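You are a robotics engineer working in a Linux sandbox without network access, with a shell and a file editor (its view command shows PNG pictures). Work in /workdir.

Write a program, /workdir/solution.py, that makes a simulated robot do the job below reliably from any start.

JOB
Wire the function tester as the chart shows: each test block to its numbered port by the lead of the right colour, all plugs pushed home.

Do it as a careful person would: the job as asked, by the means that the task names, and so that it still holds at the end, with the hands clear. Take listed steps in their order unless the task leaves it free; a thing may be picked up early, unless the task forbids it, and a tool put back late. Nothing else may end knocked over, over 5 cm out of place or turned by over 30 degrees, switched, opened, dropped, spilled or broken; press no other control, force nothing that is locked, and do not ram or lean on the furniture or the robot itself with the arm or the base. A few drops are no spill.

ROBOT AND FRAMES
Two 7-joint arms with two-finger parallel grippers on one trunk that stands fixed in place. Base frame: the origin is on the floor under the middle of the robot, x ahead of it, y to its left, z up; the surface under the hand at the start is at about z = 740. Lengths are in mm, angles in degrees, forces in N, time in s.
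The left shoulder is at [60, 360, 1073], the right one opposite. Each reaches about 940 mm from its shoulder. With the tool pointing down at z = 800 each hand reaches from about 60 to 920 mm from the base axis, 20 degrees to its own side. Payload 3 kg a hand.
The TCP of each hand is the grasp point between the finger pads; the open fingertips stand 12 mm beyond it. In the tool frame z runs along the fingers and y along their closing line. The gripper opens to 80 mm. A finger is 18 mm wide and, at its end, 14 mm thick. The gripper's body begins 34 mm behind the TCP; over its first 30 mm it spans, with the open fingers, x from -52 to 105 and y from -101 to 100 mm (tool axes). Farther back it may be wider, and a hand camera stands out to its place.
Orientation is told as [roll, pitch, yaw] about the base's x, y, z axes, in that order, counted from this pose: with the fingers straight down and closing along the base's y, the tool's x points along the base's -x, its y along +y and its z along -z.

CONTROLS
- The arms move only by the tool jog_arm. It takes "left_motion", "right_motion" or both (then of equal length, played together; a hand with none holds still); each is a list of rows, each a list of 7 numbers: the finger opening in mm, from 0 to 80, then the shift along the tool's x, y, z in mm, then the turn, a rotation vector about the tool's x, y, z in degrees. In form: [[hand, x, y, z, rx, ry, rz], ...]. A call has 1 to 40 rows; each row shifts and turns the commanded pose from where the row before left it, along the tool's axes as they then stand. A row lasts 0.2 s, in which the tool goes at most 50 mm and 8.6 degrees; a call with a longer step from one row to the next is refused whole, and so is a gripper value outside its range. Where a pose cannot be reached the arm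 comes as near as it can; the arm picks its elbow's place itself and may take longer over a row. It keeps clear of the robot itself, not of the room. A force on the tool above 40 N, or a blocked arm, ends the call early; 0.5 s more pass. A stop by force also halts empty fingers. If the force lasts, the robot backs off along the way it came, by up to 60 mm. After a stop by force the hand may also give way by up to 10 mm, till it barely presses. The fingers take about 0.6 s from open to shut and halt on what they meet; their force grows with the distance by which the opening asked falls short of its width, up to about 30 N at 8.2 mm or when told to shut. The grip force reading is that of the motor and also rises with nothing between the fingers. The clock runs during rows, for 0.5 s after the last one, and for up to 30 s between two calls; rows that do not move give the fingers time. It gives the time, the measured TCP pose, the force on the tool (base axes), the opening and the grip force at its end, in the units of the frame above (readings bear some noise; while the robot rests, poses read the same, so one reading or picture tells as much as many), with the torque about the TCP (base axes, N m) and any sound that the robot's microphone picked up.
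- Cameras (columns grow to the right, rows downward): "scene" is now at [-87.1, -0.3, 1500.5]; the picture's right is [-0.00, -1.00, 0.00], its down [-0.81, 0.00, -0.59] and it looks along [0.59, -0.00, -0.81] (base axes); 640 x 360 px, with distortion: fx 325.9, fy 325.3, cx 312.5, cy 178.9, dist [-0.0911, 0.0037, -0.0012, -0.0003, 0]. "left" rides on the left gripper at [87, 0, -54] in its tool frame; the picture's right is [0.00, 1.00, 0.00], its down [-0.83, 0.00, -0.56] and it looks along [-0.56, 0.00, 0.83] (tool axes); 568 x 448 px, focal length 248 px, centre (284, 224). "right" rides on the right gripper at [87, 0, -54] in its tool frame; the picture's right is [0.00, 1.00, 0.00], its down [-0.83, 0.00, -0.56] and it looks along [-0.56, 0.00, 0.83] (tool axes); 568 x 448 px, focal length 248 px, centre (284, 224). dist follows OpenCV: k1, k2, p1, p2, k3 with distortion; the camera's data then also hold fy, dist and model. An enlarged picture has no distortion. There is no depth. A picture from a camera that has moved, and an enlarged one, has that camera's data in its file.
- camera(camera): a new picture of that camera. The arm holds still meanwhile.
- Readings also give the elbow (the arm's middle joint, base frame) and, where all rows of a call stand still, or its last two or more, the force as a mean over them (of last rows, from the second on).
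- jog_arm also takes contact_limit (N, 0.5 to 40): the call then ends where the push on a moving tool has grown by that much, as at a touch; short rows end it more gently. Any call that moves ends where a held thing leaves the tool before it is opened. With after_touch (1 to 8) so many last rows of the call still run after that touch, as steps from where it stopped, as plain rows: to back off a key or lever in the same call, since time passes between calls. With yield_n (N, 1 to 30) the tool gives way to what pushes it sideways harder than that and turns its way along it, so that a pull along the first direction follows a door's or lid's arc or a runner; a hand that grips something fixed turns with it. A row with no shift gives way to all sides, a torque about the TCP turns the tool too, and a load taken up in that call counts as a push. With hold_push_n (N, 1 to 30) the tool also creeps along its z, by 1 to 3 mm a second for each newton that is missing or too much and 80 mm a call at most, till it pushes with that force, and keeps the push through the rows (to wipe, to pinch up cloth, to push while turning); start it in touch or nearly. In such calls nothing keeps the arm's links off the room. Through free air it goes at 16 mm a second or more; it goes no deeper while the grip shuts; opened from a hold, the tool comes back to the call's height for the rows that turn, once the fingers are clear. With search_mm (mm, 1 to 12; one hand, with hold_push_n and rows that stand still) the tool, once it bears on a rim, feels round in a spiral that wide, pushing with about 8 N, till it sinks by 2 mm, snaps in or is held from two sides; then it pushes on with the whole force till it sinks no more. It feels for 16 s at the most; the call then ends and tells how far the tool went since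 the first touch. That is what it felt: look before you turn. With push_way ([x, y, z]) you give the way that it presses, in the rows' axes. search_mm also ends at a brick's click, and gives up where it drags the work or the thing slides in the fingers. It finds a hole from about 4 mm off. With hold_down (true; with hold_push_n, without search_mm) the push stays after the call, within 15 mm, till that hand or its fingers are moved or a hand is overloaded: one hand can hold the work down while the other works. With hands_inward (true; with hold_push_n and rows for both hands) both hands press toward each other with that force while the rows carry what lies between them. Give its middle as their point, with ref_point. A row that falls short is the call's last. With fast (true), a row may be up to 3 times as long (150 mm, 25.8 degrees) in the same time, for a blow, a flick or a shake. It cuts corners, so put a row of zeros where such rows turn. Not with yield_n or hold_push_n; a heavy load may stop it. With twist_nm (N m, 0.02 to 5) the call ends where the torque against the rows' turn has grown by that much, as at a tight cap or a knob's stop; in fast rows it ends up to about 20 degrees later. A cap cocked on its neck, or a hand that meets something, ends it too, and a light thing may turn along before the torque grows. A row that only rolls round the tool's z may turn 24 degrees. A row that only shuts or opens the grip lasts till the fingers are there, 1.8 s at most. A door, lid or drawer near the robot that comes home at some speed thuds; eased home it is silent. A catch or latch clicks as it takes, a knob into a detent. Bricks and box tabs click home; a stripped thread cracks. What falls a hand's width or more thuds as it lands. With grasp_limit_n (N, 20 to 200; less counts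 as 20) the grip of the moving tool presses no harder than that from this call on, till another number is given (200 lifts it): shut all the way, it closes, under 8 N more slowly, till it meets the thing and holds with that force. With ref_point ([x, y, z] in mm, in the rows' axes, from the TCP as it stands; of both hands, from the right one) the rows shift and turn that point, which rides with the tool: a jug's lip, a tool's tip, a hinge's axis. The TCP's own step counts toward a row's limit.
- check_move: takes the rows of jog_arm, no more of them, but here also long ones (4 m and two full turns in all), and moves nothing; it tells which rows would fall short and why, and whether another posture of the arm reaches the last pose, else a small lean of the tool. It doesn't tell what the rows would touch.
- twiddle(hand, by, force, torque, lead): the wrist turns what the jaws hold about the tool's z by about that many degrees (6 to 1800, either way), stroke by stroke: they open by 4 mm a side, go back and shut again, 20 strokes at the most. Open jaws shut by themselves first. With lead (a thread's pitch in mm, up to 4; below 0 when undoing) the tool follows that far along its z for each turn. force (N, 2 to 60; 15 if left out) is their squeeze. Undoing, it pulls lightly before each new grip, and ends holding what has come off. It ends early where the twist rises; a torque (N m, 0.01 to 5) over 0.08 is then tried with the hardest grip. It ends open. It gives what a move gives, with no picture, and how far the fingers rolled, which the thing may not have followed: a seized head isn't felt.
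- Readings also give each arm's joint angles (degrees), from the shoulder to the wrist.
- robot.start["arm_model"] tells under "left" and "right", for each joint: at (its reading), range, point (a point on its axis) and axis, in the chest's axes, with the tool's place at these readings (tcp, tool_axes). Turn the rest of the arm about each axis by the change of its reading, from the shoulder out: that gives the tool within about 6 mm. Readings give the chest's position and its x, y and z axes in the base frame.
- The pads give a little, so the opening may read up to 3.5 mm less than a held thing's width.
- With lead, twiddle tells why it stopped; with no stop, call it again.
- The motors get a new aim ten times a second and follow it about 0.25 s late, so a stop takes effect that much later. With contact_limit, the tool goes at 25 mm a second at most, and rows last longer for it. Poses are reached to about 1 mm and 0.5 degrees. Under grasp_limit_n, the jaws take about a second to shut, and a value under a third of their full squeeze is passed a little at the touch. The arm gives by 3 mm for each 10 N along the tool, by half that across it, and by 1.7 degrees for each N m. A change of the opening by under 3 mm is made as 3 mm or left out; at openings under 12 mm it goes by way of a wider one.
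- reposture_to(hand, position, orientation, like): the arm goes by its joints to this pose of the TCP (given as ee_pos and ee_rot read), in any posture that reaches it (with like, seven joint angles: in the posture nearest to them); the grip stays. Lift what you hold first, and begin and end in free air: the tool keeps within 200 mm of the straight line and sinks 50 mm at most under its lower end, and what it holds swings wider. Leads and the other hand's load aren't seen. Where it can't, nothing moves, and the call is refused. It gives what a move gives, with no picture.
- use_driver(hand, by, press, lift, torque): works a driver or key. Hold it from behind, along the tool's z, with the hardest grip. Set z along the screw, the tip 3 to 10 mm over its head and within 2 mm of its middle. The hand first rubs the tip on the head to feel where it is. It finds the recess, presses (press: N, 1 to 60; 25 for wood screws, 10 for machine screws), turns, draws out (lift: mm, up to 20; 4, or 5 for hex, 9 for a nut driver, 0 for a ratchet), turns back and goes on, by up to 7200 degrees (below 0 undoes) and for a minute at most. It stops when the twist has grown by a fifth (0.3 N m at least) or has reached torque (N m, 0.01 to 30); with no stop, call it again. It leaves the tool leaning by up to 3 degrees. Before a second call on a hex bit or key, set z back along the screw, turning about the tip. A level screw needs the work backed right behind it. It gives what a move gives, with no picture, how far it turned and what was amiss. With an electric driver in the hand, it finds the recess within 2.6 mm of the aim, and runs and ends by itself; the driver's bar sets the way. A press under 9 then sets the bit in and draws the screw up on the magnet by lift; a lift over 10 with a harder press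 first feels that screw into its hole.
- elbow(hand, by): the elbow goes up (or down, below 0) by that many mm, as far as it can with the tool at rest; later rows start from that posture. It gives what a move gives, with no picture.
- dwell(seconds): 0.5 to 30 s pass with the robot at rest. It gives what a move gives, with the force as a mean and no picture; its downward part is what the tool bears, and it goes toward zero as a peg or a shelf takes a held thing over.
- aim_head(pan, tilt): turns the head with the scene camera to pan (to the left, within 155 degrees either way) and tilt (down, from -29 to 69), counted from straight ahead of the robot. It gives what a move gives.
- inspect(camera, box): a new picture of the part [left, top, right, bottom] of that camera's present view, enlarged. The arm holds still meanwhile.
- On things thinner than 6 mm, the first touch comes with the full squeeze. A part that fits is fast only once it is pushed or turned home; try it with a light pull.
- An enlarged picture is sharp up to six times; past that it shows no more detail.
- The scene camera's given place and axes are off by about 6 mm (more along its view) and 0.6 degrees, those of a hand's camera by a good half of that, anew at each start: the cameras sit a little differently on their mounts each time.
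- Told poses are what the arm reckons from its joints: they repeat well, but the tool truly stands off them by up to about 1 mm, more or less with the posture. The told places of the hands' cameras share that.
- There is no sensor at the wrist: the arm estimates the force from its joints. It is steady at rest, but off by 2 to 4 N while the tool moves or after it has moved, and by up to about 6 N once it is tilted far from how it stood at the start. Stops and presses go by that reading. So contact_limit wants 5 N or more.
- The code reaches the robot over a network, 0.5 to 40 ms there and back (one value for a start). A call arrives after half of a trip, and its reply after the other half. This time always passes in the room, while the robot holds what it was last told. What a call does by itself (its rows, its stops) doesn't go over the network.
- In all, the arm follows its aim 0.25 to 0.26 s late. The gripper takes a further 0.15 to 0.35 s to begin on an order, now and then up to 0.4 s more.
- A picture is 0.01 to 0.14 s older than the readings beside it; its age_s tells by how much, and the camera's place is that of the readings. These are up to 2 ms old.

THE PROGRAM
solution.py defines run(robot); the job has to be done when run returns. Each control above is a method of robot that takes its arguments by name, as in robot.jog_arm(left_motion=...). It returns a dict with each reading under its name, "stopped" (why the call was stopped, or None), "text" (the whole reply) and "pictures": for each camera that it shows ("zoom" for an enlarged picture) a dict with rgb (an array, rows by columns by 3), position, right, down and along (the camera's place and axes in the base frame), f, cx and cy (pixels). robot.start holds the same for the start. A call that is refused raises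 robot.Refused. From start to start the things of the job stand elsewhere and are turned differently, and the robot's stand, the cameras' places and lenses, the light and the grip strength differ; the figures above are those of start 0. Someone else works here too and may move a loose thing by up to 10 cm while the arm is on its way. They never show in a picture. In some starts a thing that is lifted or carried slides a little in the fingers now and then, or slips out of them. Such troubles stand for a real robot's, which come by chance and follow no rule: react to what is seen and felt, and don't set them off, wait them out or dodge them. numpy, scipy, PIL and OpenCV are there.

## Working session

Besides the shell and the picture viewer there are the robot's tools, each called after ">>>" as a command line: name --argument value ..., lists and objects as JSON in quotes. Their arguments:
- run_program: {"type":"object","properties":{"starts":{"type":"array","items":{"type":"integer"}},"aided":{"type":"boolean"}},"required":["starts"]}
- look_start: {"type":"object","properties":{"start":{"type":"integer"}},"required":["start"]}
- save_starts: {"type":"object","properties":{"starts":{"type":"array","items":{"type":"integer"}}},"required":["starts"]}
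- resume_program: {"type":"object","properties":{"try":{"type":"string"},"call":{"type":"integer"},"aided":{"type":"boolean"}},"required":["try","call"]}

Start 0 reads:
clock: 0.0
left_ee_pos: [502.5, 276.6, 1045.8]
left_ee_rot: [0.0, 0.0, 0.0]
left_wrist_force: [0.0, 0.0, 0.0]
left_ft_torque: [0.0, 0.0, 0.0]
left_width: 80.0
left_gripper_force: 0.0
left_joint angles: [4.8, -15.1, 5.7, 139.1, 1.8, 55.9, 9.3]
left_elbow: [55.9, 351.8, 1398.8]
right_ee_pos: [554.9, -254.0, 1020.8]
right_ee_rot: [0.0, 0.0, 0.0]
right_wrist_force: [0.0, 0.0, 0.0]
right_ft_torque: [0.0, 0.0, 0.0]
right_width: 80.0
right_gripper_force: 0.2
right_joint angles: [7.0, -3.6, 5.0, 130.7, 0.4, 52.9, 11.8]
right_elbow: [120.8, -345.0, 1394.1]
chest position: [0.1, 0.1, 1072.8]
chest axes: [[1.0, 0.0004, 0.0], [-0.0004, 1.0, 0.0], [0.0, 0.0, 1.0]]
head pan, tilt: [-0.2, 53.7]
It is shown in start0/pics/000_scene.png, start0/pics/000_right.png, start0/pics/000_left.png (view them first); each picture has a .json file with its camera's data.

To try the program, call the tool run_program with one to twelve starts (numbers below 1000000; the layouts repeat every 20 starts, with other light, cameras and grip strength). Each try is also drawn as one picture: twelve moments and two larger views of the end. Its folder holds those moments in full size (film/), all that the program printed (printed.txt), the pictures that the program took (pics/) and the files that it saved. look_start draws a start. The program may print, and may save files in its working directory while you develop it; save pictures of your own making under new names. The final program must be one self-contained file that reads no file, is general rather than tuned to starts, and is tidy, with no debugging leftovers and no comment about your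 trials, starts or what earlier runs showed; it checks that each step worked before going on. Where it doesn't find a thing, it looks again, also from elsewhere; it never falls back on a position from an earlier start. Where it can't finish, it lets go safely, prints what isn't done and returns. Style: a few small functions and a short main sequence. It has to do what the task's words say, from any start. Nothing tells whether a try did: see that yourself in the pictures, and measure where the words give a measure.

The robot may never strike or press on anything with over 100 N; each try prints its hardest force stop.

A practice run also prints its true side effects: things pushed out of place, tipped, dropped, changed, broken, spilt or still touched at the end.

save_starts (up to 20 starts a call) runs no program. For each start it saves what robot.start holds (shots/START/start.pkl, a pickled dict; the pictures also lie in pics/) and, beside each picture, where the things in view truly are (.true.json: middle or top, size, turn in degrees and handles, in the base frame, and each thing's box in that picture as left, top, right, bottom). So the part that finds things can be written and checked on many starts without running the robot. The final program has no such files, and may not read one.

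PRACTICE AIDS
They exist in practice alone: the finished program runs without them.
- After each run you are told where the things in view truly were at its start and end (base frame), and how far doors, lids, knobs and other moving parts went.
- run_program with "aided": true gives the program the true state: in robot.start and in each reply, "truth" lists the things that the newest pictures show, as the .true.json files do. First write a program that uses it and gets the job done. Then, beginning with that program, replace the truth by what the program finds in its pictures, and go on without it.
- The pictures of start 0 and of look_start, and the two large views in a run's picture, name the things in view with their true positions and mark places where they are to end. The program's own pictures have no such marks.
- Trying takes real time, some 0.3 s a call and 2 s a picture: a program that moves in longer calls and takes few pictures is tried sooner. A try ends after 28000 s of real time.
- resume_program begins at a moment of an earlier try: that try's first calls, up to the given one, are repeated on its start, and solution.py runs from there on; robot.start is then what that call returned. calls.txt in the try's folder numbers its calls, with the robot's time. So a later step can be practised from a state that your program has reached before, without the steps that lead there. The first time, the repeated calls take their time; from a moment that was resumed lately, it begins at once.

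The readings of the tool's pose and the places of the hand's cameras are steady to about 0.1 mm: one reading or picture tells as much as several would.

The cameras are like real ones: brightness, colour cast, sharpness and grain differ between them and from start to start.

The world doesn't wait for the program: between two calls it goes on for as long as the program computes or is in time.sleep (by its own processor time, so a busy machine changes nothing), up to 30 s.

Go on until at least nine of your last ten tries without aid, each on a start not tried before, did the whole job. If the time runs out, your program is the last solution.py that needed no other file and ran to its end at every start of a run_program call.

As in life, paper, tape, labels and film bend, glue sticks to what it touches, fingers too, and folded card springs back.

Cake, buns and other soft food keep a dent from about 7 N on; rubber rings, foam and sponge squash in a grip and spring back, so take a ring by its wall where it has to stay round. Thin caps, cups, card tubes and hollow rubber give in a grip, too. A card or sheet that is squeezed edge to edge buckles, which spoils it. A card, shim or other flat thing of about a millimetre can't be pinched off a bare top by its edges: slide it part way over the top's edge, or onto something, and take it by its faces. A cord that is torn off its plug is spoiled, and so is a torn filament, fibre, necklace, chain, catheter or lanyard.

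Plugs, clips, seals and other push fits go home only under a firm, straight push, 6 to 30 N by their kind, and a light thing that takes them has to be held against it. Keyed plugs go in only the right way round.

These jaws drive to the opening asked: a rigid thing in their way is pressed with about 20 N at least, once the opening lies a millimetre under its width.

```bash
cd /workdir && ls -laR . | head -50 && cat start0/pics/*.json && nproc && free -g && python3 -c "import cv2, numpy, scipy; print(cv2.__version__, numpy.__version__, scipy.__version__)"
```

```text
.:
total 16
drwxr-xr-x  4 agent agent 4096 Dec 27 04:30 .
drwxr-xr-x 22 root  root  4096 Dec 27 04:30 ..
drwxr-xr-x  2 agent agent 4096 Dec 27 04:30 pics
drwxr-xr-x  3 agent agent 4096 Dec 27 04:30 start0

./pics:
total 8
drwxr-xr-x 2 agent agent 4096 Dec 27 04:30 .
drwxr-xr-x 4 agent agent 4096 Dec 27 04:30 ..

./start0:
total 12
drwxr-xr-x 3 agent agent 4096 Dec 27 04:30 .
drwxr-xr-x 4 agent agent 4096 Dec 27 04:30 ..
drwxr-xr-x 2 agent agent 4096 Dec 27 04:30 pics

./start0/pics:
total 940
drwxr-xr-x 2 agent agent   4096 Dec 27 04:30 .
drwxr-xr-x 3 agent agent   4096 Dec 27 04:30 ..
-rw-r--r-- 1 agent agent    189 Jan  1  1970 000_left.json
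-rw-r--r-- 1 agent agent 339596 Jan  1  1970 000_left.png
-rw-r--r-- 1 agent agent    192 Jan  1  1970 000_right.json
-rw-r--r-- 1 agent agent 311090 Jan  1  1970 000_right.png
-rw-r--r-- 1 agent agent    272 Jan  1  1970 000_scene.json
-rw-r--r-- 1 agent agent 288017 Jan  1  1970 000_scene.png
{"position": [414.0, 275.6, 1100.1], "right": [-0.0023, 1.0, 0.0], "down": [0.8265, 0.0019, 0.5629], "along": [0.5629, 0.0013, -0.8265], "f": 248.1, "cx": 284.0, "cy": 224.0, "age_s": 0.05}{"position": [467.6, -254.0, 1073.6], "right": [-0.0022, 1.0, 0.0001], "down": [0.8272, 0.0017, 0.562], "along": [0.562, 0.0014, -0.8272], "f": 248.1, "cx": 284.0, "cy": 224.0, "age_s": 0.043}{"position": [-87.1, -0.3, 1500.5], "right": [-0.003, -1.0, 0.0], "down": [-0.8061, 0.0024, -0.5917], "along": [0.5917, -0.0018, -0.8061], "f": 325.9, "cx": 312.5, "cy": 178.9, "fy": 325.3, "dist": [-0.0911, 0.0037, -0.0012, -0.0003, 0], "model": "radial", "age_s": 0.039}2
               total        used        free      shared  buff/cache   available
Mem:               3           0           3           0           0           3
Swap:              0           0           0
4.12.0 2.3.5 1.16.1
```

View /workdir/start0/pics/000_scene.png

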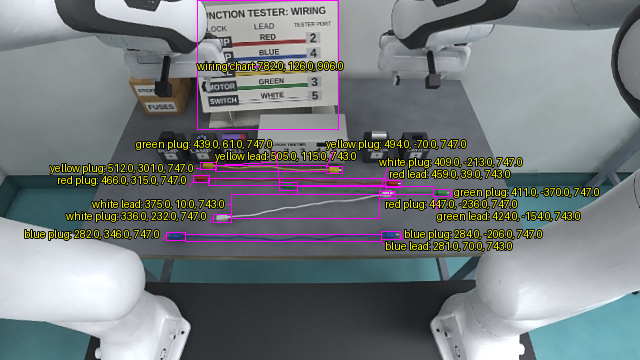

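View /workdir/start0/pics/000_right.png

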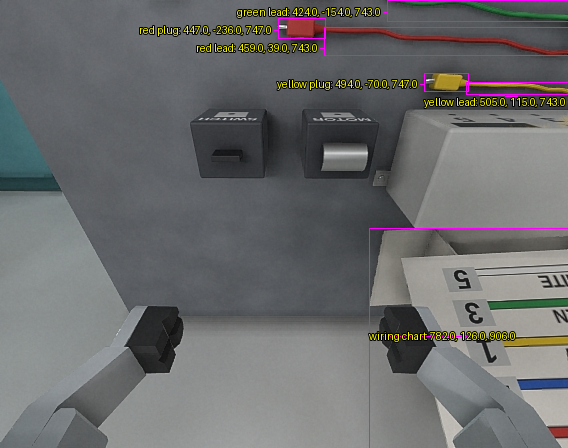

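View /workdir/start0/pics/000_left.png

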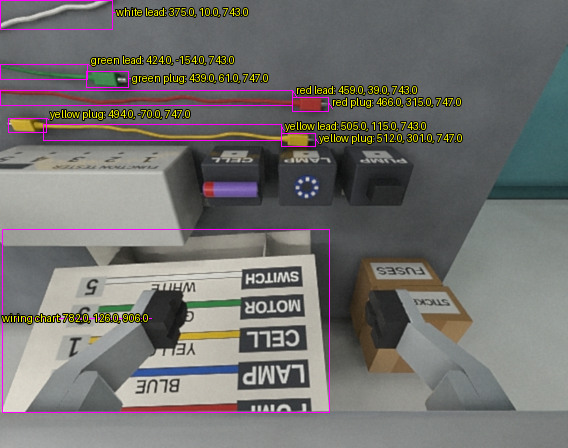

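>>> save_starts --starts '[0,1,2,3,4,5,6,7,8,9,10,11,12,13,14,15,16,17,18,19]'

```text
shots/0: start.pkl, pics/000_scene.true.json, pics/000_right.true.json, pics/000_left.true.json
shots/1: start.pkl, pics/000_scene.true.json, pics/000_right.true.json, pics/000_left.true.json
shots/2: start.pkl, pics/000_scene.true.json, pics/000_right.true.json, pics/000_left.true.json
shots/3: start.pkl, pics/000_scene.true.json, pics/000_right.true.json, pics/000_left.true.json
shots/4: start.pkl, pics/000_scene.true.json, pics/000_right.true.json, pics/000_left.true.json
shots/5: start.pkl, pics/000_scene.true.json, pics/000_right.true.json, pics/000_left.true.json
shots/6: start.pkl, pics/000_scene.true.json, pics/000_right.true.json, pics/000_left.true.json
shots/7: start.pkl, pics/000_scene.true.json, pics/000_right.true.json, pics/000_left.true.json
shots/8: start.pkl, pics/000_scene.true.json, pics/000_right.true.json, pics/000_left.true.json
shots/9: start.pkl, pics/000_scene.true.json, pics/000_right.true.json, pics/000_left.true.json
shots/10: start.pkl, pics/000_scene.true.json, pics/000_right.true.json, pics/000_left.true.json
shots/11: start.pkl, pics/000_scene.true.json, pics/000_right.true.json, pics/000_left.true.json
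shots/12: start.pkl, pics/000_scene.true.json, pics/000_right.true.json, pics/000_left.true.json
shots/13: start.pkl, pics/000_scene.true.json, pics/000_right.true.json, pics/000_left.true.json
shots/14: start.pkl, pics/000_scene.true.json, pics/000_right.true.json, pics/000_left.true.json
shots/15: start.pkl, pics/000_scene.true.json, pics/000_right.true.json, pics/000_left.true.json
shots/16: start.pkl, pics/000_scene.true.json, pics/000_right.true.json, pics/000_left.true.json
shots/17: start.pkl, pics/000_scene.true.json, pics/000_right.true.json, pics/000_left.true.json
shots/18: start.pkl, pics/000_scene.true.json, pics/000_right.true.json, pics/000_left.true.json
shots/19: start.pkl, pics/000_scene.true.json, pics/000_right.true.json, pics/000_left.true.json
```

>>> look_start --start 1

```text
clock: 0.0
left_ee_pos: [589.4, 257.6, 1105.9]
left_ee_rot: [-0.1, -0.1, 0.2]
left_wrist_force: [0.0, 0.0, 0.0]
left_ft_torque: [0.0, 0.0, 0.0]
left_width: 80.0
left_gripper_force: 0.0
left_joint angles: [4.0, -2.9, 6.8, 116.8, 0.5, 66.0, 10.8]
left_elbow: [124.9, 346.1, 1393.0]
right_ee_pos: [584.8, -259.7, 1055.4]
right_ee_rot: [0.0, 0.1, 0.0]
right_wrist_force: [0.0, 0.0, 0.0]
right_ft_torque: [0.0, 0.0, 0.0]
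right_width: 80.0
right_gripper_force: 0.2
right_joint angles: [6.0, -1.3, 4.8, 122.5, 0.2, 58.9, 10.7]
right_elbow: [134.0, -345.0, 1391.0]
chest position: [-0.1, 0.2, 1072.8]
chest axes: [[1.0, 0.0004, 0.0], [-0.0004, 1.0, 0.0], [0.0, 0.0, 1.0]]
head pan, tilt: [26.0, 55.9]
pictures: runs/002_start1/pics/000_scene.png, runs/002_start1/pics/000_right.png, runs/002_start1/pics/000_left.png
```

```bash
cd /workdir && cat shots/0/pics/000_scene.true.json; echo; cat shots/0/pics/000_left.true.json | head -c 1500; echo; python3 -c "
import pickle
d=pickle.load(open('shots/0/start.pkl','rb'))
for k,v in d.items():
    if k=='pictures':
        for c,p in v.items(): print(c,{a:(b.shape if a=='rgb' else b) for a,b in p.items()})
    else: print(k,':',v)
"
```

```text
{"time_s": 0.0, "things": [{"name": "red lead", "centre": [459.0, 39.0, 743.0], "corners": [[447.0, -214.0, 747.0], [447.0, -214.0, 747.0], [465.0, 293.0, 747.0], [465.0, 293.0, 747.0]], "top_z": 747.0, "box": [208, 178, 385, 185]}, {"name": "red plug", "centre": [466.0, 315.0, 747.0], "size": [15.0, 15.0, 48.0], "yaw": -91.0, "tilt": 90, "foot_top_z": [740.0, 755.0], "box": [193, 175, 209, 182]}, {"name": "red plug", "centre": [447.0, -236.0, 747.0], "size": [15.0, 15.0, 48.0], "yaw": -99.0, "tilt": 90, "foot_top_z": [740.0, 755.0], "box": [385, 180, 401, 187]}, {"name": "blue lead", "centre": [281.0, 70.0, 743.0], "corners": [[282.0, 324.0, 747.0], [284.0, -184.0, 747.0], [284.0, -184.0, 747.0], [282.0, 324.0, 747.0]], "top_z": 747.0, "box": [185, 234, 381, 241]}, {"name": "blue plug", "centre": [282.0, 346.0, 747.0], "size": [15.0, 15.0, 48.0], "yaw": -89.0, "tilt": 90, "foot_top_z": [740.0, 755.0], "box": [166, 232, 185, 240]}, {"name": "blue plug", "centre": [284.0, -206.0, 747.0], "size": [15.0, 15.0, 48.0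], "yaw": -84.0, "tilt": 90, "foot_top_z": [740.0, 755.0], "box": [381, 231, 400, 239]}, {"name": "yellow lead", "centre": [505.0, 115.0, 743.0], "corners": [[495.0, -49.0, 747.0], [495.0, -49.0, 747.0], [511.0, 279.0, 747.0], [511.0, 279.0, 747.0]], "top_z": 748.0, "box": [215, 165, 326, 171]}, {"name": "yellow plug", "centre": [512.0, 301.0, 747.0], "size": [15.0, 15.0, 48.0], "yaw": -103.0, "tilt": 90, "foot_top_z": [740.0, 755.0], "box": [200, 162, 216, 169]}, {"name": "yellow plug", "centre": [494.0, -70.0, 747.0], "size": [15.0, 15.0, 48.0], "yaw": -81.0, "tilt": 90, "foot_top_z": [740.0, 755.0], "box": [326, 166, 342, 173]}, {"name": "green lead", "centre": [424.0, -154.0, 743.0], "corners": [[413.0, -348.0, 747.0], [413.0, -348.0, 747.0], [438.0, 39.0, 747.0], [438.0, 39.0, 747.0]], "top_z": 748.0, "box": [297, 186, 433, 194]}, {"name": "green plug", "centre": [439.0, 61.0, 747.0], "size": [15.0, 15.0, 48.0], "yaw": 80.0, "tilt": 90, "foot_top_z": [740.0, 755.0], "box": [279, 182, 297, 190]}, {"name": "green plug", "centre": [411.0, -370.0, 747.0], "size": [15.0, 15.0, 48.0], "yaw": -134.0, "tilt": 90, "foot_top_z": [740.0, 755.0], "box": [433, 189, 450, 196]}, {"name": "white lead", "centre": [375.0, 10.0, 743.0], "corners": [[339.0, 211.0, 747.0], [406.0, -192.0, 747.0], [406.0, -192.0, 747.0], [339.0, 211.0, 747.0]], "top_z": 748.0, "box": [231, 194, 379, 218]}, {"name": "white plug", "centre": [336.0, 232.0, 747.0], "size": [15.0, 15.0, 48.0], "yaw": 103.0, "tilt": 90, "foot_top_z": [740.0, 755.0], "box": [213, 214, 231, 222]}, {"name": "white plug", "centre": [409.0, -213.0, 747.0], "size": [15.0, 15.0, 48.0], "yaw": 96.0, "tilt": 90, "foot_top_z": [740.0, 755.0], "box": [379, 191, 395, 198]}, {"name": "wiring chart", "centre": [782.0, 126.0, 906.0], "size":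 [420.0, 193.0, 331.0], "yaw": -86.0, "tilt": 0, "foot_top_z": [740.0, 1071.0], "box": [197, 0, 338, 129]}]}
{"time_s": 0.0, "things": [{"name": "red lead", "centre": [459.0, 39.0, 743.0], "corners": [[447.0, -214.0, 747.0], [447.0, -214.0, 747.0], [465.0, 293.0, 747.0], [465.0, 293.0, 747.0]], "top_z": 747.0, "box": [0, 90, 292, 105]}, {"name": "red plug", "centre": [466.0, 315.0, 747.0], "size": [15.0, 15.0, 48.0], "yaw": -91.0, "tilt": 90, "foot_top_z": [740.0, 755.0], "box": [292, 97, 328, 111]}, {"name": "red plug", "centre": [447.0, -236.0, 747.0], "size": [15.0, 15.0, 48.0], "yaw": -99.0, "tilt": 90, "foot_top_z": [740.0, 755.0]}, {"name": "blue lead", "centre": [281.0, 70.0, 743.0], "corners": [[282.0, 324.0, 747.0], [284.0, -184.0, 747.0], [284.0, -184.0, 747.0], [282.0, 324.0, 747.0]], "top_z": 747.0}, {"name": "blue plug", "centre": [282.0, 346.0, 747.0], "size": [15.0, 15.0, 48.0], "yaw": -89.0, "tilt": 90, "foot_top_z": [740.0, 755.0]}, {"name": "blue plug", "centre": [284.0, -206.0, 747.0], "size": [15.0, 15.0, 48.0], "yaw": -84.0, "tilt": 90, "foot_top_z": [740.0, 755.0]}, {"name": "yellow lead", "centre": [505.0, 115.0, 743.0], "corners": [[495.0, -49.0, 747.0], [495.0, -49.0, 747.0], [511.0, 279.0, 747.0], [511.0, 279.0, 747.0]], "top_z": 748.0, "box": [43, 124, 281, 140]}, {"name": "yellow plug", "centre": [512.0, 301.0, 747.0], "size": [15.0, 15.0, 48.0], "yaw": -103.0, "tilt": 90, "foot_top_z": [740.0, 755.0], "box": [281, 133, 315, 146]}, {"name": "yellow plug", "centre": [494.0, -70.0, 747.0], "size": [15.0, 15.0, 48.0], "yaw": -81.0, "tilt": 90, "foot_top_z": 
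stopped : None
text : clock: 0.0
left_ee_pos: [502.5, 276.6, 1045.8]
left_ee_rot: [0.0, 0.0, 0.0]
left_wrist_force: [0.0, 0.0, 0.0]
left_ft_torque: [0.0, 0.0, 0.0]
left_width: 80.0
left_gripper_force: 0.0
left_joint angles: [4.8, -15.1, 5.7, 139.1, 1.8, 55.9, 9.3]
left_elbow: [55.9, 351.8, 1398.8]
right_ee_pos: [554.9, -254.0, 1020.8]
right_ee_rot: [0.0, 0.0, 0.0]
right_wrist_force: [0.0, 0.0, 0.0]
right_ft_torque: [0.0, 0.0, 0.0]
right_width: 80.0
right_gripper_force: 0.2
right_joint angles: [7.0, -3.6, 5.0, 130.7, 0.4, 52.9, 11.8]
right_elbow: [120.8, -345.0, 1394.1]
chest position: [0.1, 0.1, 1072.8]
chest axes: [[1.0, 0.0004, 0.0], [-0.0004, 1.0, 0.0], [0.0, 0.0, 1.0]]
head pan, tilt: [-0.2, 53.7]
clock : 0.0
left_ee_pos : [502.5, 276.6, 1045.8]
left_ee_rot : [0.0, 0.0, 0.0]
left_wrist_force : [0.0, 0.0, 0.0]
left_ft_torque : [0.0, 0.0, 0.0]
left_width : 80.0
left_gripper_force : 0.0
left_joint angles : [4.8, -15.1, 5.7, 139.1, 1.8, 55.9, 9.3]
left_elbow : [55.9, 351.8, 1398.8]
right_ee_pos : [554.9, -254.0, 1020.8]
right_ee_rot : [0.0, 0.0, 0.0]
right_wrist_force : [0.0, 0.0, 0.0]
right_ft_torque : [0.0, 0.0, 0.0]
right_width : 80.0
right_gripper_force : 0.2
right_joint angles : [7.0, -3.6, 5.0, 130.7, 0.4, 52.9, 11.8]
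right_elbow : [120.8, -345.0, 1394.1]
chest position : [0.1, 0.1, 1072.8]
chest axes : [[1.0, 0.0004, 0.0], [-0.0004, 1.0, 0.0], [0.0, 0.0, 1.0]]
head pan, tilt : [-0.2, 53.7]
scene {'position': array([-8.7100e+01, -3.0000e-01,  1.5005e+03]), 'right': array([-0.003, -1.   ,  0.   ]), 'down': array([-0.8061,  0.0024, -0.5917]), 'along': array([ 0.5917, -0.0018, -0.8061]), 'f': 325.9, 'cx': 312.5, 'cy': 178.9, 'fy': 325.3, 'dist': array([-0.0911,  0.0037, -0.0012, -0.0003,  0.    ]), 'model': 'radial', 'age_s': 0.039, 'rgb': (360, 640, 3)}
right {'position': array([ 467.6, -254. , 1073.6]), 'right': array([-2.2e-03,  1.0e+00,  1.0e-04]), 'down': array([0.8272, 0.0017, 0.562 ]), 'along': array([ 0.562 ,  0.0014, -0.8272]), 'f': 248.1, 'cx': 284.0, 'cy': 224.0, 'age_s': 0.043, 'rgb': (448, 568, 3)}
left {'position': array([ 414. ,  275.6, 1100.1]), 'right': array([-0.0023,  1.    ,  0.    ]), 'down': array([0.8265, 0.0019, 0.5629]), 'along': array([ 0.5629,  0.0013, -0.8265]), 'f': 248.1, 'cx': 284.0, 'cy': 224.0, 'age_s': 0.05, 'rgb': (448, 568, 3)}
arm_model : {'left': {'at': [4.76, -15.07, 5.73, 139.05, 1.79, 55.94, 9.32], 'range': [[-164.0, 164.0], [-99.0, 99.0], [-164.0, 164.0], [6.0, 174.0], [-164.0, 164.0], [-33.0, 179.0], [-209.0, 119.0]], 'point': [[60.0, 360.0, 0.0], [60.0, 360.0, 0.0], [-21.9, 366.8, 305.1], [56.5, 352.0, 326.5], [415.6, 290.6, 179.8], [415.6, 290.6, 179.8], [502.5, 276.4, 72.9]], 'axis': [[0.0, 0.0, -1.0], [0.083, 0.9965, 0.0], [0.259, -0.0216, -0.9656], [0.1787, 0.9836, 0.026], [-0.8177, 0.1338, 0.5598], [0.1615, 0.9869, 0.0], [-0.0003, 0.0, 1.0]], 'slides': [False, False, False, False, False, False, False], 'tcp': [502.5, 276.4, -27.1], 'tool_axes': [[-1.0, -0.0005, -0.0003], [-0.0005, 1.0, 0.0], [0.0003, 0.0, -1.0]]}, 'right': {'at': [7.04, -3.63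, 4.98, 130.73, 0.42, 52.93, 11.75], 'range': [[-164.0, 164.0], [-99.0, 99.0], [-164.0, 164.0], [6.0, 174.0], [-164.0, 164.0], [-33.0, 179.0], [-209.0, 119.0]], 'point': [[60.0, -360.0, 0.0], [60.0, -360.0, 0.0], [40.2, -362.4, 315.4], [120.7, -345.3, 320.6], [469.1, -272.1, 154.7], [469.1, -272.1, 154.7], [555.2, -254.2, 47.6]], 'axis': [[0.0, 0.0, 1.0], [-0.1226, 0.9925, 0.0], [-0.0628, -0.0078, 0.998], [-0.208, 0.9781, -0.0055], [0.7807, 0.1626, -0.6034], [-0.2036, 0.9791, 0.0004], [-0.0008, 0.0003, -1.0]], 'slides': [False, False, False, False, False, False, False], 'tcp': [555.1, -254.2, -52.4], 'tool_axes': [[-1.0, 0.0001, 0.0008], [0.0001, 1.0, 0.0003], [-0.0008, 0.0003, -1.0]]}}
```

```bash
cd /workdir && mkdir -p tmp && python3 -c "
import pickle, numpy as np, cv2
for g in range(4):
    ims=[]
    for s in range(g*6,min(20,g*6+6)):
        d=pickle.load(open(f'shots/{s}/start.pkl','rb'))
        im=np.ascontiguousarray(d['pictures']['scene']['rgb'][:,:,::-1])
        cv2.putText(im,str(s),(5,25),0,0.9,(0,0,255),2)
        ims.append(im)
    while len(ims)<6: ims.append(ims[0]*0)
    cv2.imwrite(f'tmp/scenes{g}.png',np.vstack([np.hstack(ims[i:i+2]) for i in (0,2,4)]))
"
```

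```text
(no output)
```

View /workdir/tmp/scenes0.png

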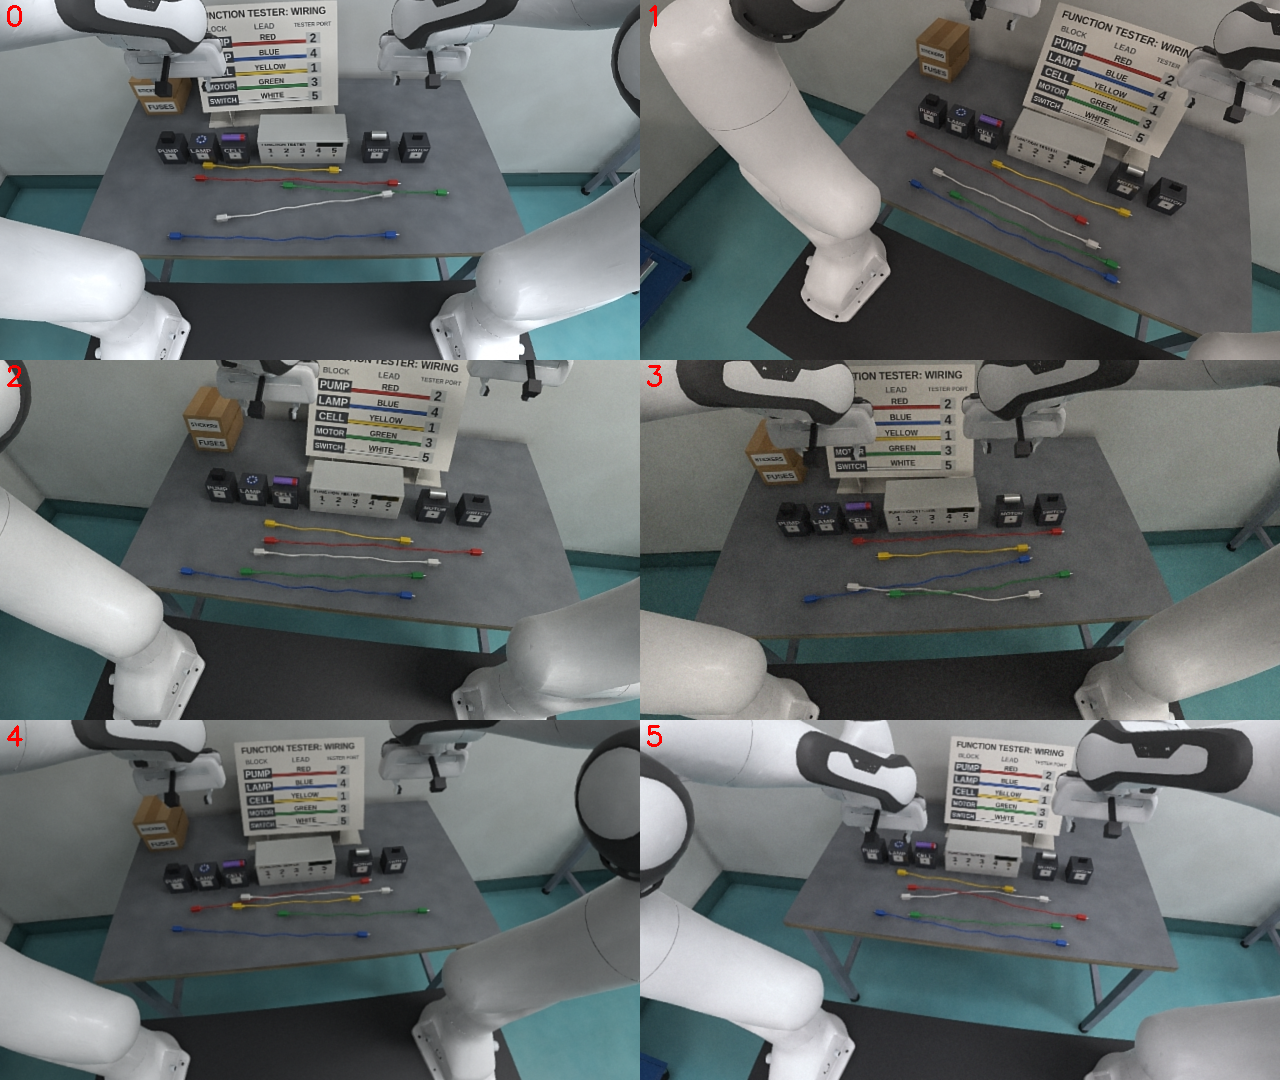

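View /workdir/tmp/scenes1.png

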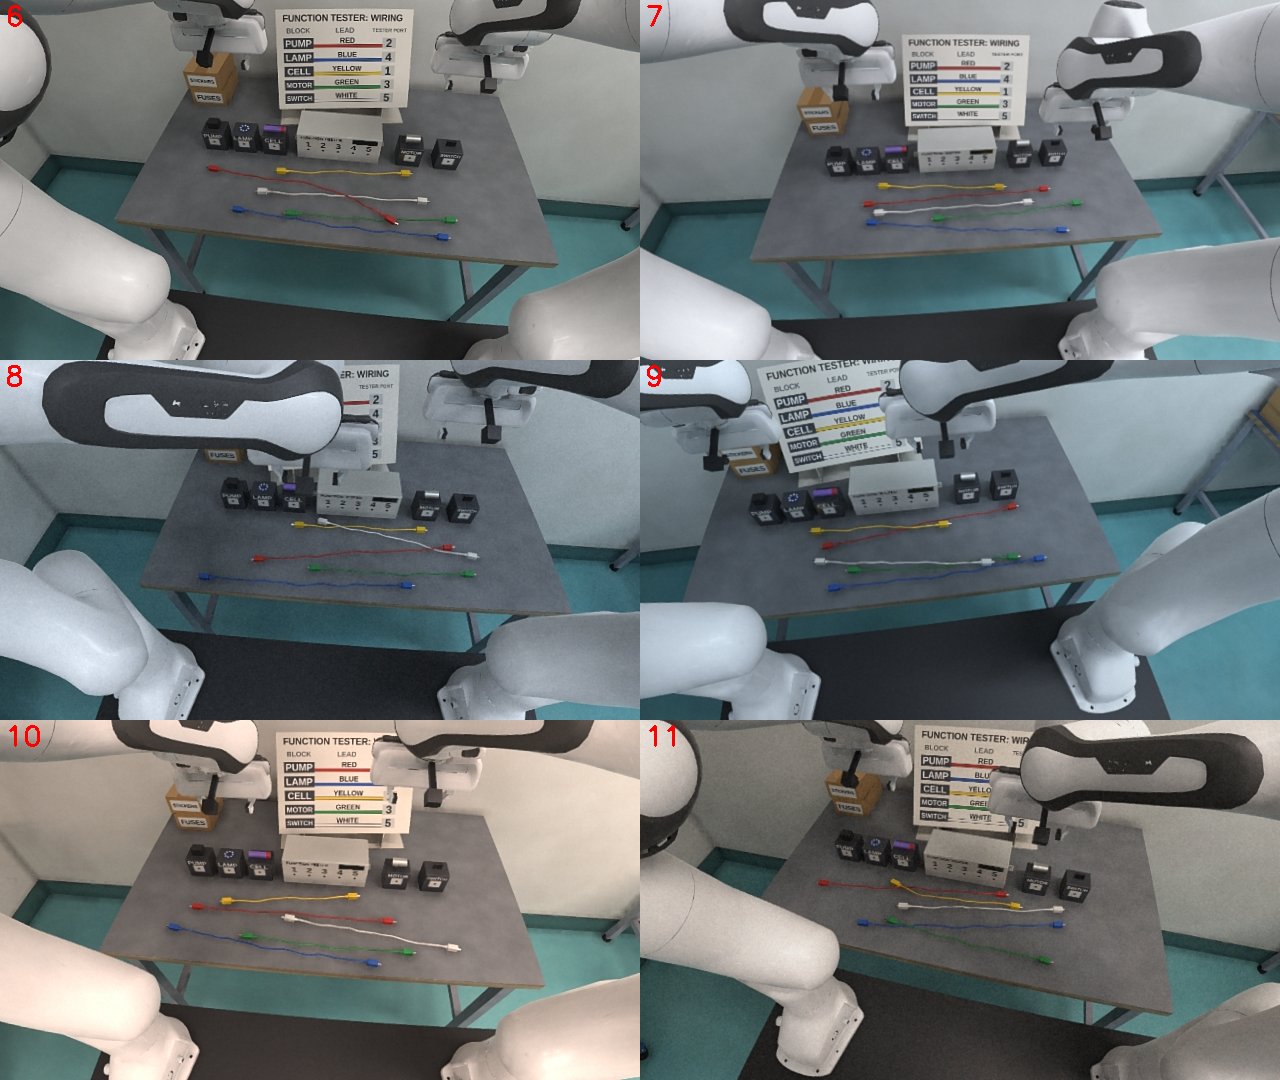

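View /workdir/tmp/scenes2.png

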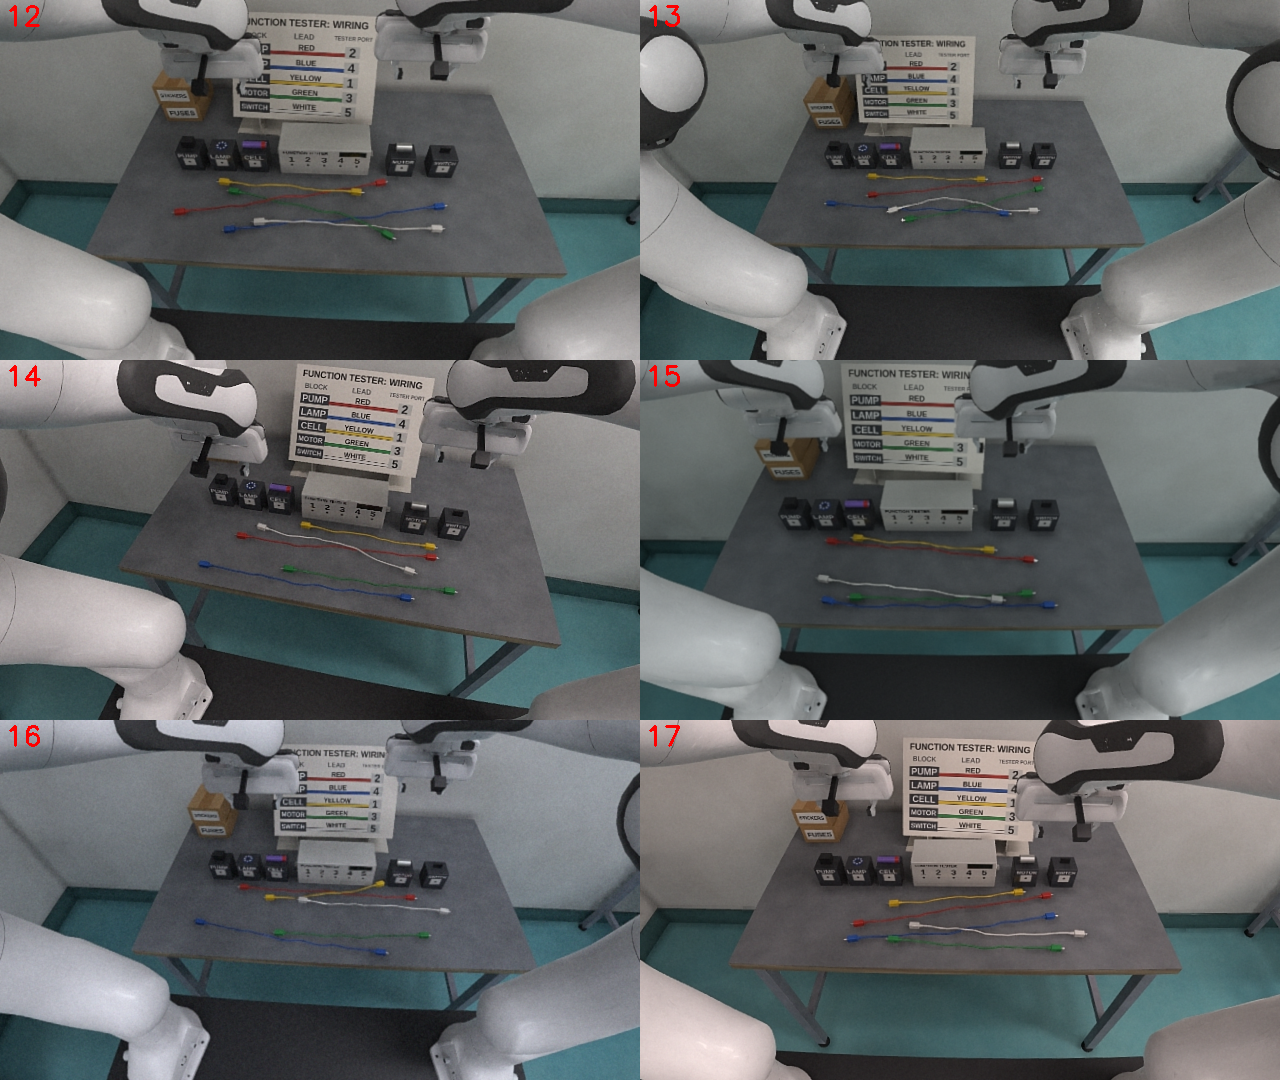

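```bash
cd /workdir && python3 -c "
import json,pickle,numpy as np
for s in range(20):
    t=json.load(open(f'shots/{s}/pics/000_scene.true.json'))['things']
    d=pickle.load(open(f'shots/{s}/start.pkl','rb'))
    o=[]
    for x in t:
        if 'plug' in x['name']: o.append('%s(%d,%d,%d|%d|%d)'%(x['name'][0],*x['centre'],x['yaw'],x['tilt']))
        elif 'lead' not in x['name']: o.append('%s%s %s'%(x['name'],x['centre'],x['yaw']))
    print(s,' '.join(o), d['pictures']['scene']['f'],d['pictures']['left']['f'], d['head pan, tilt'])
"
```

```text
0 r(466,315,747|-91|90) r(447,-236,747|-99|90) b(282,346,747|-89|90) b(284,-206,747|-84|90) y(512,301,747|-103|90) y(494,-70,747|-81|90) g(439,61,747|80|90) g(411,-370,747|-134|90) w(336,232,747|103|90) w(409,-213,747|96|90) wiring chart[782.0, 126.0, 906.0] -86.0 325.9 248.1 [-0.2, 53.7]
1 r(463,436,747|-96|90) r(399,-112,747|-104|90) b(309,333,747|-93|90) b(274,-217,747|-88|90) y(472,155,747|-100|90) y(473,-216,747|-78|90) g(324,221,747|-92|90) g(311,-211,747|-96|90) w(372,296,747|-93|90) w(343,-155,747|-87|90) wiring chart[757.0, -58.0, 906.0] -93.0 324.6 248.1 [26.0, 55.9]
2 r(404,187,747|-86|90) r(433,-364,747|-94|90) b(282,380,747|-89|90) b(285,-172,747|-84|90) y(460,198,747|-102|90) y(448,-174,747|-80|90) g(302,228,747|-84|90) g(344,-202,747|-89|90) w(364,207,747|-87|90) w(388,-244,747|-80|90) wiring chart[767.0, -86.0, 906.0] -92.0 341.2 248.1 [6.9, 54.9]
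3 r(494,226,747|-89|90) r(496,-325,747|-97|90) b(321,327,747|-80|90) b(410,-217,747|-75|90) y(441,153,747|-99|90) y(446,-219,747|-77|90) g(326,117,747|-106|90) g(358,-313,747|-85|90) w(350,224,747|-93|90) w(306,-223,747|-88|90) wiring chart[770.0, 103.0, 906.0] -93.0 345.3 248.1 [-2.8, 53.4]
4 r(497,296,747|-84|90) r(548,-253,747|-93|90) b(428,344,747|-97|90) b(347,-201,747|-92|90) y(492,165,747|-103|90) y(480,-206,747|-80|90) g(448,25,747|-95|90) g(408,-405,747|-99|90) w(526,140,748|-96|89) w(501,-311,747|-88|90) stickers carton[873.0, 453.0, 845.0] -91.0 304.8 248.1 [-6.3, 52.5]
5 r(574,241,747|-116|90) r(525,-305,747|-91|90) b(455,316,747|-93|90) b(421,-234,747|-88|90) y(638,293,747|-104|90) y(611,-78,747|-82|90) g(464,207,747|-88|90) g(481,-224,747|-92|90) w(532,252,747|-48|90) w(583,-191,747|-68|90) 310.5 248.1 [8.3, 50.2]
6 r(540,390,747|-49|90) r(416,-137,751|-166|87) b(403,278,747|-92|90) b(379,-273,747|-87|90) y(554,184,747|-95|90) y(589,-186,747|-73|90) g(409,131,747|-83|90) g(434,-300,747|-94|90) w(473,223,747|-88|90) w(491,-228,747|-81|90) 336.2 248.1 [6.5, 50.7]
7 r(498,201,747|-87|90) r(522,-350,747|-95|90) b(430,186,747|-96|90) b(367,-362,747|-91|90) y(568,162,747|-105|90) y(540,-209,747|-82|90) g(433,-8,747|-86|90) g(458,-438,747|-91|90) w(464,167,747|-89|90) w(474,-285,747|-82|90) 309.1 248.1 [-4.3, 49.3]
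8 r(389,195,747|108|90) r(471,-350,747|101|90) b(318,335,747|-87|90) b(336,-217,747|-82|90) y(521,94,747|-102|90) y(532,-277,747|-76|90) g(372,35,747|-88|90) g(383,-396,747|-93|90) w(540,23,748|-103|90) w(446,-418,747|-97|90) 320.1 248.1 [4.1, 53.8]
9 r(421,272,747|25|90) r(490,-275,747|124|90) b(288,245,747|-83|90) b(302,-306,747|-74|90) y(477,309,747|-142|90) y(452,-61,748|-83|90) g(334,196,747|-91|90) g(318,-234,747|-69|90) w(372,288,747|82|90) w(311,-160,748|-96|89) wiring chart[784.0, 193.0, 906.0] -83.0 315.4 248.1 [-7.7, 56.4]
10 r(452,383,747|-90|90) r(449,-168,747|-97|90) b(376,427,747|-95|90) b(314,-121,747|-90|90) y(481,301,747|-93|90) y(530,-67,747|-70|90) g(367,216,747|-92|90) g(353,-215,747|-96|90) w(436,109,747|-98|90) w(375,-339,747|-91|90) wiring chart[832.0, -25.0, 906.0] -84.0 326.2 248.1 [4.4, 51.9]
11 r(413,543,747|-84|90) r(496,-1,747|-83|90) b(306,365,747|-71|90) b(426,-172,747|-73|90) y(464,323,747|47|90) y(462,-45,747|-91|90) g(332,288,747|-81|90) g(307,-143,747|-144|90) w(388,273,747|-81|90) w(479,-169,747|-74|90) wiring chart[786.0, 125.0, 906.0] -83.0 316.4 248.1 [13.0, 53.8]
12 r(420,399,747|-62|90) r(543,-138,747|-91|90) b(373,253,747|-70|90) b(468,-289,747|77|90) y(529,301,747|-106|90) y(508,-69,748|-93|88) g(496,266,747|-69|90) g(375,-145,747|-133|90) w(400,181,748|-84|89) w(398,-271,747|-83|90) wiring chart[820.0, 89.0, 906.0] -93.0 351.1 248.1 [3.0, 50.1]
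13 r(457,266,747|-82|90) r(524,-282,747|-90|90) b(422,395,747|-88|90) b(387,-155,747|83|90) y(535,280,747|-102|90) y(524,-91,747|-80|90) g(367,135,747|-67|90) g(483,-280,747|-88|90) w(398,189,750|21|90) w(398,-247,747|-164|90) wiring chart[832.0, 141.0, 906.0] -92.0 288.3 248.1 [0.0, 50.8]
14 r(509,350,747|-89|90) r(539,-200,747|-95|90) b(388,419,747|-89|90) b(392,-132,747|-84|90) y(587,174,747|-102|90) y(578,-197,747|-80|90) g(421,185,747|-88|90) g(435,-246,747|-92|90) w(554,302,747|-78|90) w(479,-139,747|-144|90) 338.1 248.1 [11.6, 50.4]
15 r(480,342,747|-95|90) r(421,-206,747|-103|90) b(294,312,747|89|90) b(286,-240,747|88|90) y(492,268,747|-106|90) y(453,-101,747|-84|90) g(304,242,747|159|90) g(318,-189,747|-75|90) w(356,337,747|-103|90) w(302,-111,748|-98|89) wiring chart[801.0, 113.0, 906.0] -94.0 336.3 248.1 [1.1, 53.0]
16 r(539,274,747|-91|90) r(526,-278,747|-97|90) b(392,383,747|-96|90) b(321,-164,747|-91|90) y(500,181,747|139|90) y(579,-181,747|-67|90) g(369,133,747|-88|90) g(384,-299,747|-92|90) w(496,72,747|81|90) w(477,-379,747|76|90) wiring chart[833.0, -17.0, 906.0] -89.0 294.5 248.1 [3.4, 51.7]
17 r(520,284,747|-78|90) r(632,-256,747|-85|90) b(467,290,747|-85|90) b(553,-254,747|-79|90) y(597,195,747|-93|90) y(646,-174,747|-71|90) g(468,179,747|-93|90) g(444,-252,747|-97|90) w(515,126,747|-91|90) w(491,-324,747|-82|90) 346.9 248.1 [1.8, 47.5]
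18 r(447,346,747|-90|90) r(437,-205,747|-99|90) b(332,150,747|-85|90) b(369,-400,747|-80|90) y(522,154,747|-98|90) y(538,-217,747|-76|90) g(370,13,748|-82|88) g(411,-416,747|-51|90) w(427,243,747|87|90) w(404,-202,748|-71|89) wiring chart[830.0, 24.0, 906.0] -90.0 306.6 248.1 [-9.4, 53.9]
19 r(501,282,747|-86|90) r(527,-269,747|-94|90) b(374,322,747|-95|90) b(314,-226,747|-90|90) y(543,185,747|-97|90) y(564,-186,747|-75|90) g(445,115,747|-88|90) g(459,-316,747|-92|90) w(409,202,747|-91|90) w(401,-249,747|-84|90) wiring chart[810.0, 18.0, 906.0] -90.0 302.9 248.1 [-1.0, 52.3]
```

```bash
cd /workdir && cat > base.py <<'EOF'
import numpy as np, cv2, pickle
from scipy.spatial.transform import Rotation as Rot
R0 = np.diag([-1.0, 1.0, -1.0])
def rpy(r, p, y):
    return Rot.from_euler('xyz', [r, p, y], degrees=True).as_matrix() @ R0
class Arm:
    def __init__(s, robot, side):
        s.robot, s.side = robot, side
        s.read(robot.start); s.grip = robot.start[side + '_width']
    def read(s, r):
        s.p = np.array(r[s.side + '_ee_pos'], float); s.R = rpy(*r[s.side + '_ee_rot']); s.r = r
    def rows(s, p, R, grip, step=40, turn=8):
        rv = Rot.from_matrix(s.R.T @ R).as_rotvec()
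        n = int(max(1, np.ceil(np.linalg.norm(p - s.p) / step), np.ceil(np.degrees(np.linalg.norm(rv)) / turn)))
        out = []
        for i in range(n):
            Ri = s.R @ Rot.from_rotvec(rv * i / n).as_matrix()
            out.append([float(grip), *map(float, Ri.T @ (p - s.p) / n), *map(float, np.degrees(rv) / n)])
        return out
    def go(s, p=None, R=None, grip=None, step=40, turn=8, hold=0, **kw):
        p = s.p if p is None else np.array(p, float); R = s.R if R is None else R
        if grip is not None: s.grip = grip
        rows = s.rows(p, R, s.grip, step, turn) + [[s.grip, 0, 0, 0, 0, 0, 0]] * hold
        r = s.robot.jog_arm(**{s.side + '_motion': rows}, **kw)
        s.read(r)
        print(s.side, 'go', np.round(p, 1), '->', s.p, r[s.side + '_ee_rot'], 'F', r[s.side + '_wrist_force'], 'w', r[s.side + '_width'], r['stopped'], list(r.get('pictures', {})))
        return r
EOF
cat base.py > solution.py; cat >> solution.py <<'EOF'
def run(robot):
    L, Rr = Arm(robot, 'left'), Arm(robot, 'right')
    r = L.go([400, 480, 1050]); print(r['text']); print(r.keys())
    Rr.go([400, -480, 1050])
    r = robot.camera(camera='scene'); print(r['text'])
    r = robot.inspect(camera='scene', box=[190, 0, 350, 120]); print(r['text'])
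    robot.inspect(camera='scene', box=[250, 110, 356, 170])
    robot.inspect(camera='scene', box=[150, 120, 256, 180])
    robot.inspect(camera='scene', box=[346, 120, 452, 180])
    L.go([470, 30, 850])
    robot.camera(camera='left')
    r = robot.inspect(camera='left', box=[142, 112, 426, 336]); print(r['text'])
    L.go([470, 300, 830])
    robot.camera(camera='left')
    robot.inspect(camera='left', box=[142, 112, 426, 336])
    L.go([470, 310, 800])
    robot.camera(camera='left')
    robot.inspect(camera='left', box=[213, 168, 355, 280])
EOF
```

```text
(no output)
```

>>> run_program --starts '[0]' --aided true

```text
start 0: the program ran to its end; ended at 10 s after 16 calls; force stops 0; side effects: none; picture: runs/003_start0/film.png
truly, at the start (base frame, mm): red lead middle [459.0, 39.0, 743.0]; red plug middle [466.0, 315.0, 747.0], turned -91.0 degrees; red plug middle [447.0, -236.0, 747.0], turned -99.0 degrees; blue lead middle [281.0, 70.0, 743.0]; blue plug middle [282.0, 346.0, 747.0], turned -89.0 degrees; blue plug middle [284.0, -206.0, 747.0], turned -84.0 degrees; yellow lead middle [505.0, 115.0, 743.0]; yellow plug middle [512.0, 301.0, 747.0], turned -103.0 degrees; yellow plug middle [494.0, -70.0, 747.0], turned -81.0 degrees; green lead middle [424.0, -154.0, 743.0]; green plug middle [439.0, 61.0, 747.0], turned 80.0 degrees; green plug middle [411.0, -370.0, 747.0], turned -134.0 degrees; white lead middle [375.0, 10.0, 743.0]; white plug middle [336.0, 232.0, 747.0], turned 103.0 degrees; white plug middle [409.0, -213.0, 747.0], turned 96.0 degrees; wiring chart middle [782.0, 126.0, 906.0], turned -86.0 degrees
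truly, at the end (base frame, mm): red lead middle [459.0, 39.0, 743.0]; red plug middle [466.0, 315.0, 747.0], turned -91.0 degrees; red plug middle [447.0, -236.0, 747.0], turned -99.0 degrees; blue lead middle [281.0, 70.0, 743.0]; blue plug middle [282.0, 346.0, 747.0], turned -89.0 degrees; blue plug middle [284.0, -206.0, 747.0], turned -84.0 degrees; yellow lead middle [505.0, 115.0, 743.0]; yellow plug middle [512.0, 301.0, 747.0], turned -103.0 degrees; yellow plug middle [494.0, -70.0, 747.0], turned -81.0 degrees; green lead middle [424.0, -154.0, 743.0]; green plug middle [439.0, 61.0, 747.0], turned 80.0 degrees; green plug middle [411.0, -370.0, 747.0], turned -134.0 degrees; white lead middle [375.0, 10.0, 743.0]; white plug middle [336.0, 232.0, 747.0], turned 103.0 degrees; white plug middle [409.0, -213.0, 747.0], turned 96.0 degrees; wiring chart middle [782.0, 126.0, 906.0], turned -86.0 degrees
left go [ 400.  480. 1050.] -> [ 399.2  479.8 1050. ] [-0.1, -0.1, 0.0] F [-0.4, 0.2, -0.6] w 80.0 None []
clock: 1.9
left_ee_pos: [399.2, 479.8, 1050.0]
left_ee_rot: [-0.1, -0.1, 0.0]
left_wrist_force: [-0.4, 0.2, -0.6]
left_ft_torque: [0.09, -0.14, 0.0]
left_width: 80.0
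left_gripper_force: 0.0
left_joint angles: [-7.7, -33.0, -11.3, 153.4, -7.1, 59.3, -13.6]
left_elbow: [-45.9, 361.9, 1382.0]
right_ee_pos: [554.8, -253.7, 1020.8]
right_ee_rot: [0.0, 0.0, 0.0]
right_wrist_force: [-1.0, -0.4, 0.3]
right_ft_torque: [-0.03, -0.18, -0.16]
right_width: 80.0
right_gripper_force: 0.0
right_joint angles: [7.1, -3.6, 5.0, 130.7, 0.4, 52.9, 11.7]
right_elbow: [120.8, -345.0, 1394.1]
left joints allow a turn about the tool's z of: [240.0, -190.0]
chest position: [-0.0, 0.2, 1072.8]
chest axes: [[1.0, 0.0001, 0.0], [-0.0001, 1.0, -0.0001], [0.0, 0.0001, 1.0]]
head pan, tilt: [-0.2, 53.7]
dict_keys(['stopped', 'text', 'clock', 'left_ee_pos', 'left_ee_rot', 'left_wrist_force', 'left_ft_torque', 'left_width', 'left_gripper_force', 'left_joint angles', 'left_elbow', 'right_ee_pos', 'right_ee_rot', 'right_wrist_force', 'right_ft_torque', 'right_width', 'right_gripper_force', 'right_joint angles', 'right_elbow', "left joints allow a turn about the tool's z of", 'chest position', 'chest axes', 'head pan, tilt', 'truth', 'pictures'])
right go [ 400. -480. 1050.] -> [ 399.7 -480.1 1050. ] [0.2, -0.2, 0.1] F [-2.3, -0.6, -1.2] w 80.0 None []
taken
2.81 times; it has an f, cx and cy of its own
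left go [470.  30. 850.] -> [470.1  30.  848.8] [0.2, 0.1, 0.1] F [-0.4, 1.0, 0.0] w 80.0 None []
2.00 times; it has an f, cx and cy of its own
left go [470. 300. 830.] -> [470.5 300.2 829.3] [-0.2, -0.1, 0.0] F [0.5, -0.7, -0.1] w 80.0 None []
left go [470. 310. 800.] -> [470.3 310.3 799.9] [0.0, 0.0, 0.0] F [0.5, -0.8, 0.1] w 80.0 None []
```

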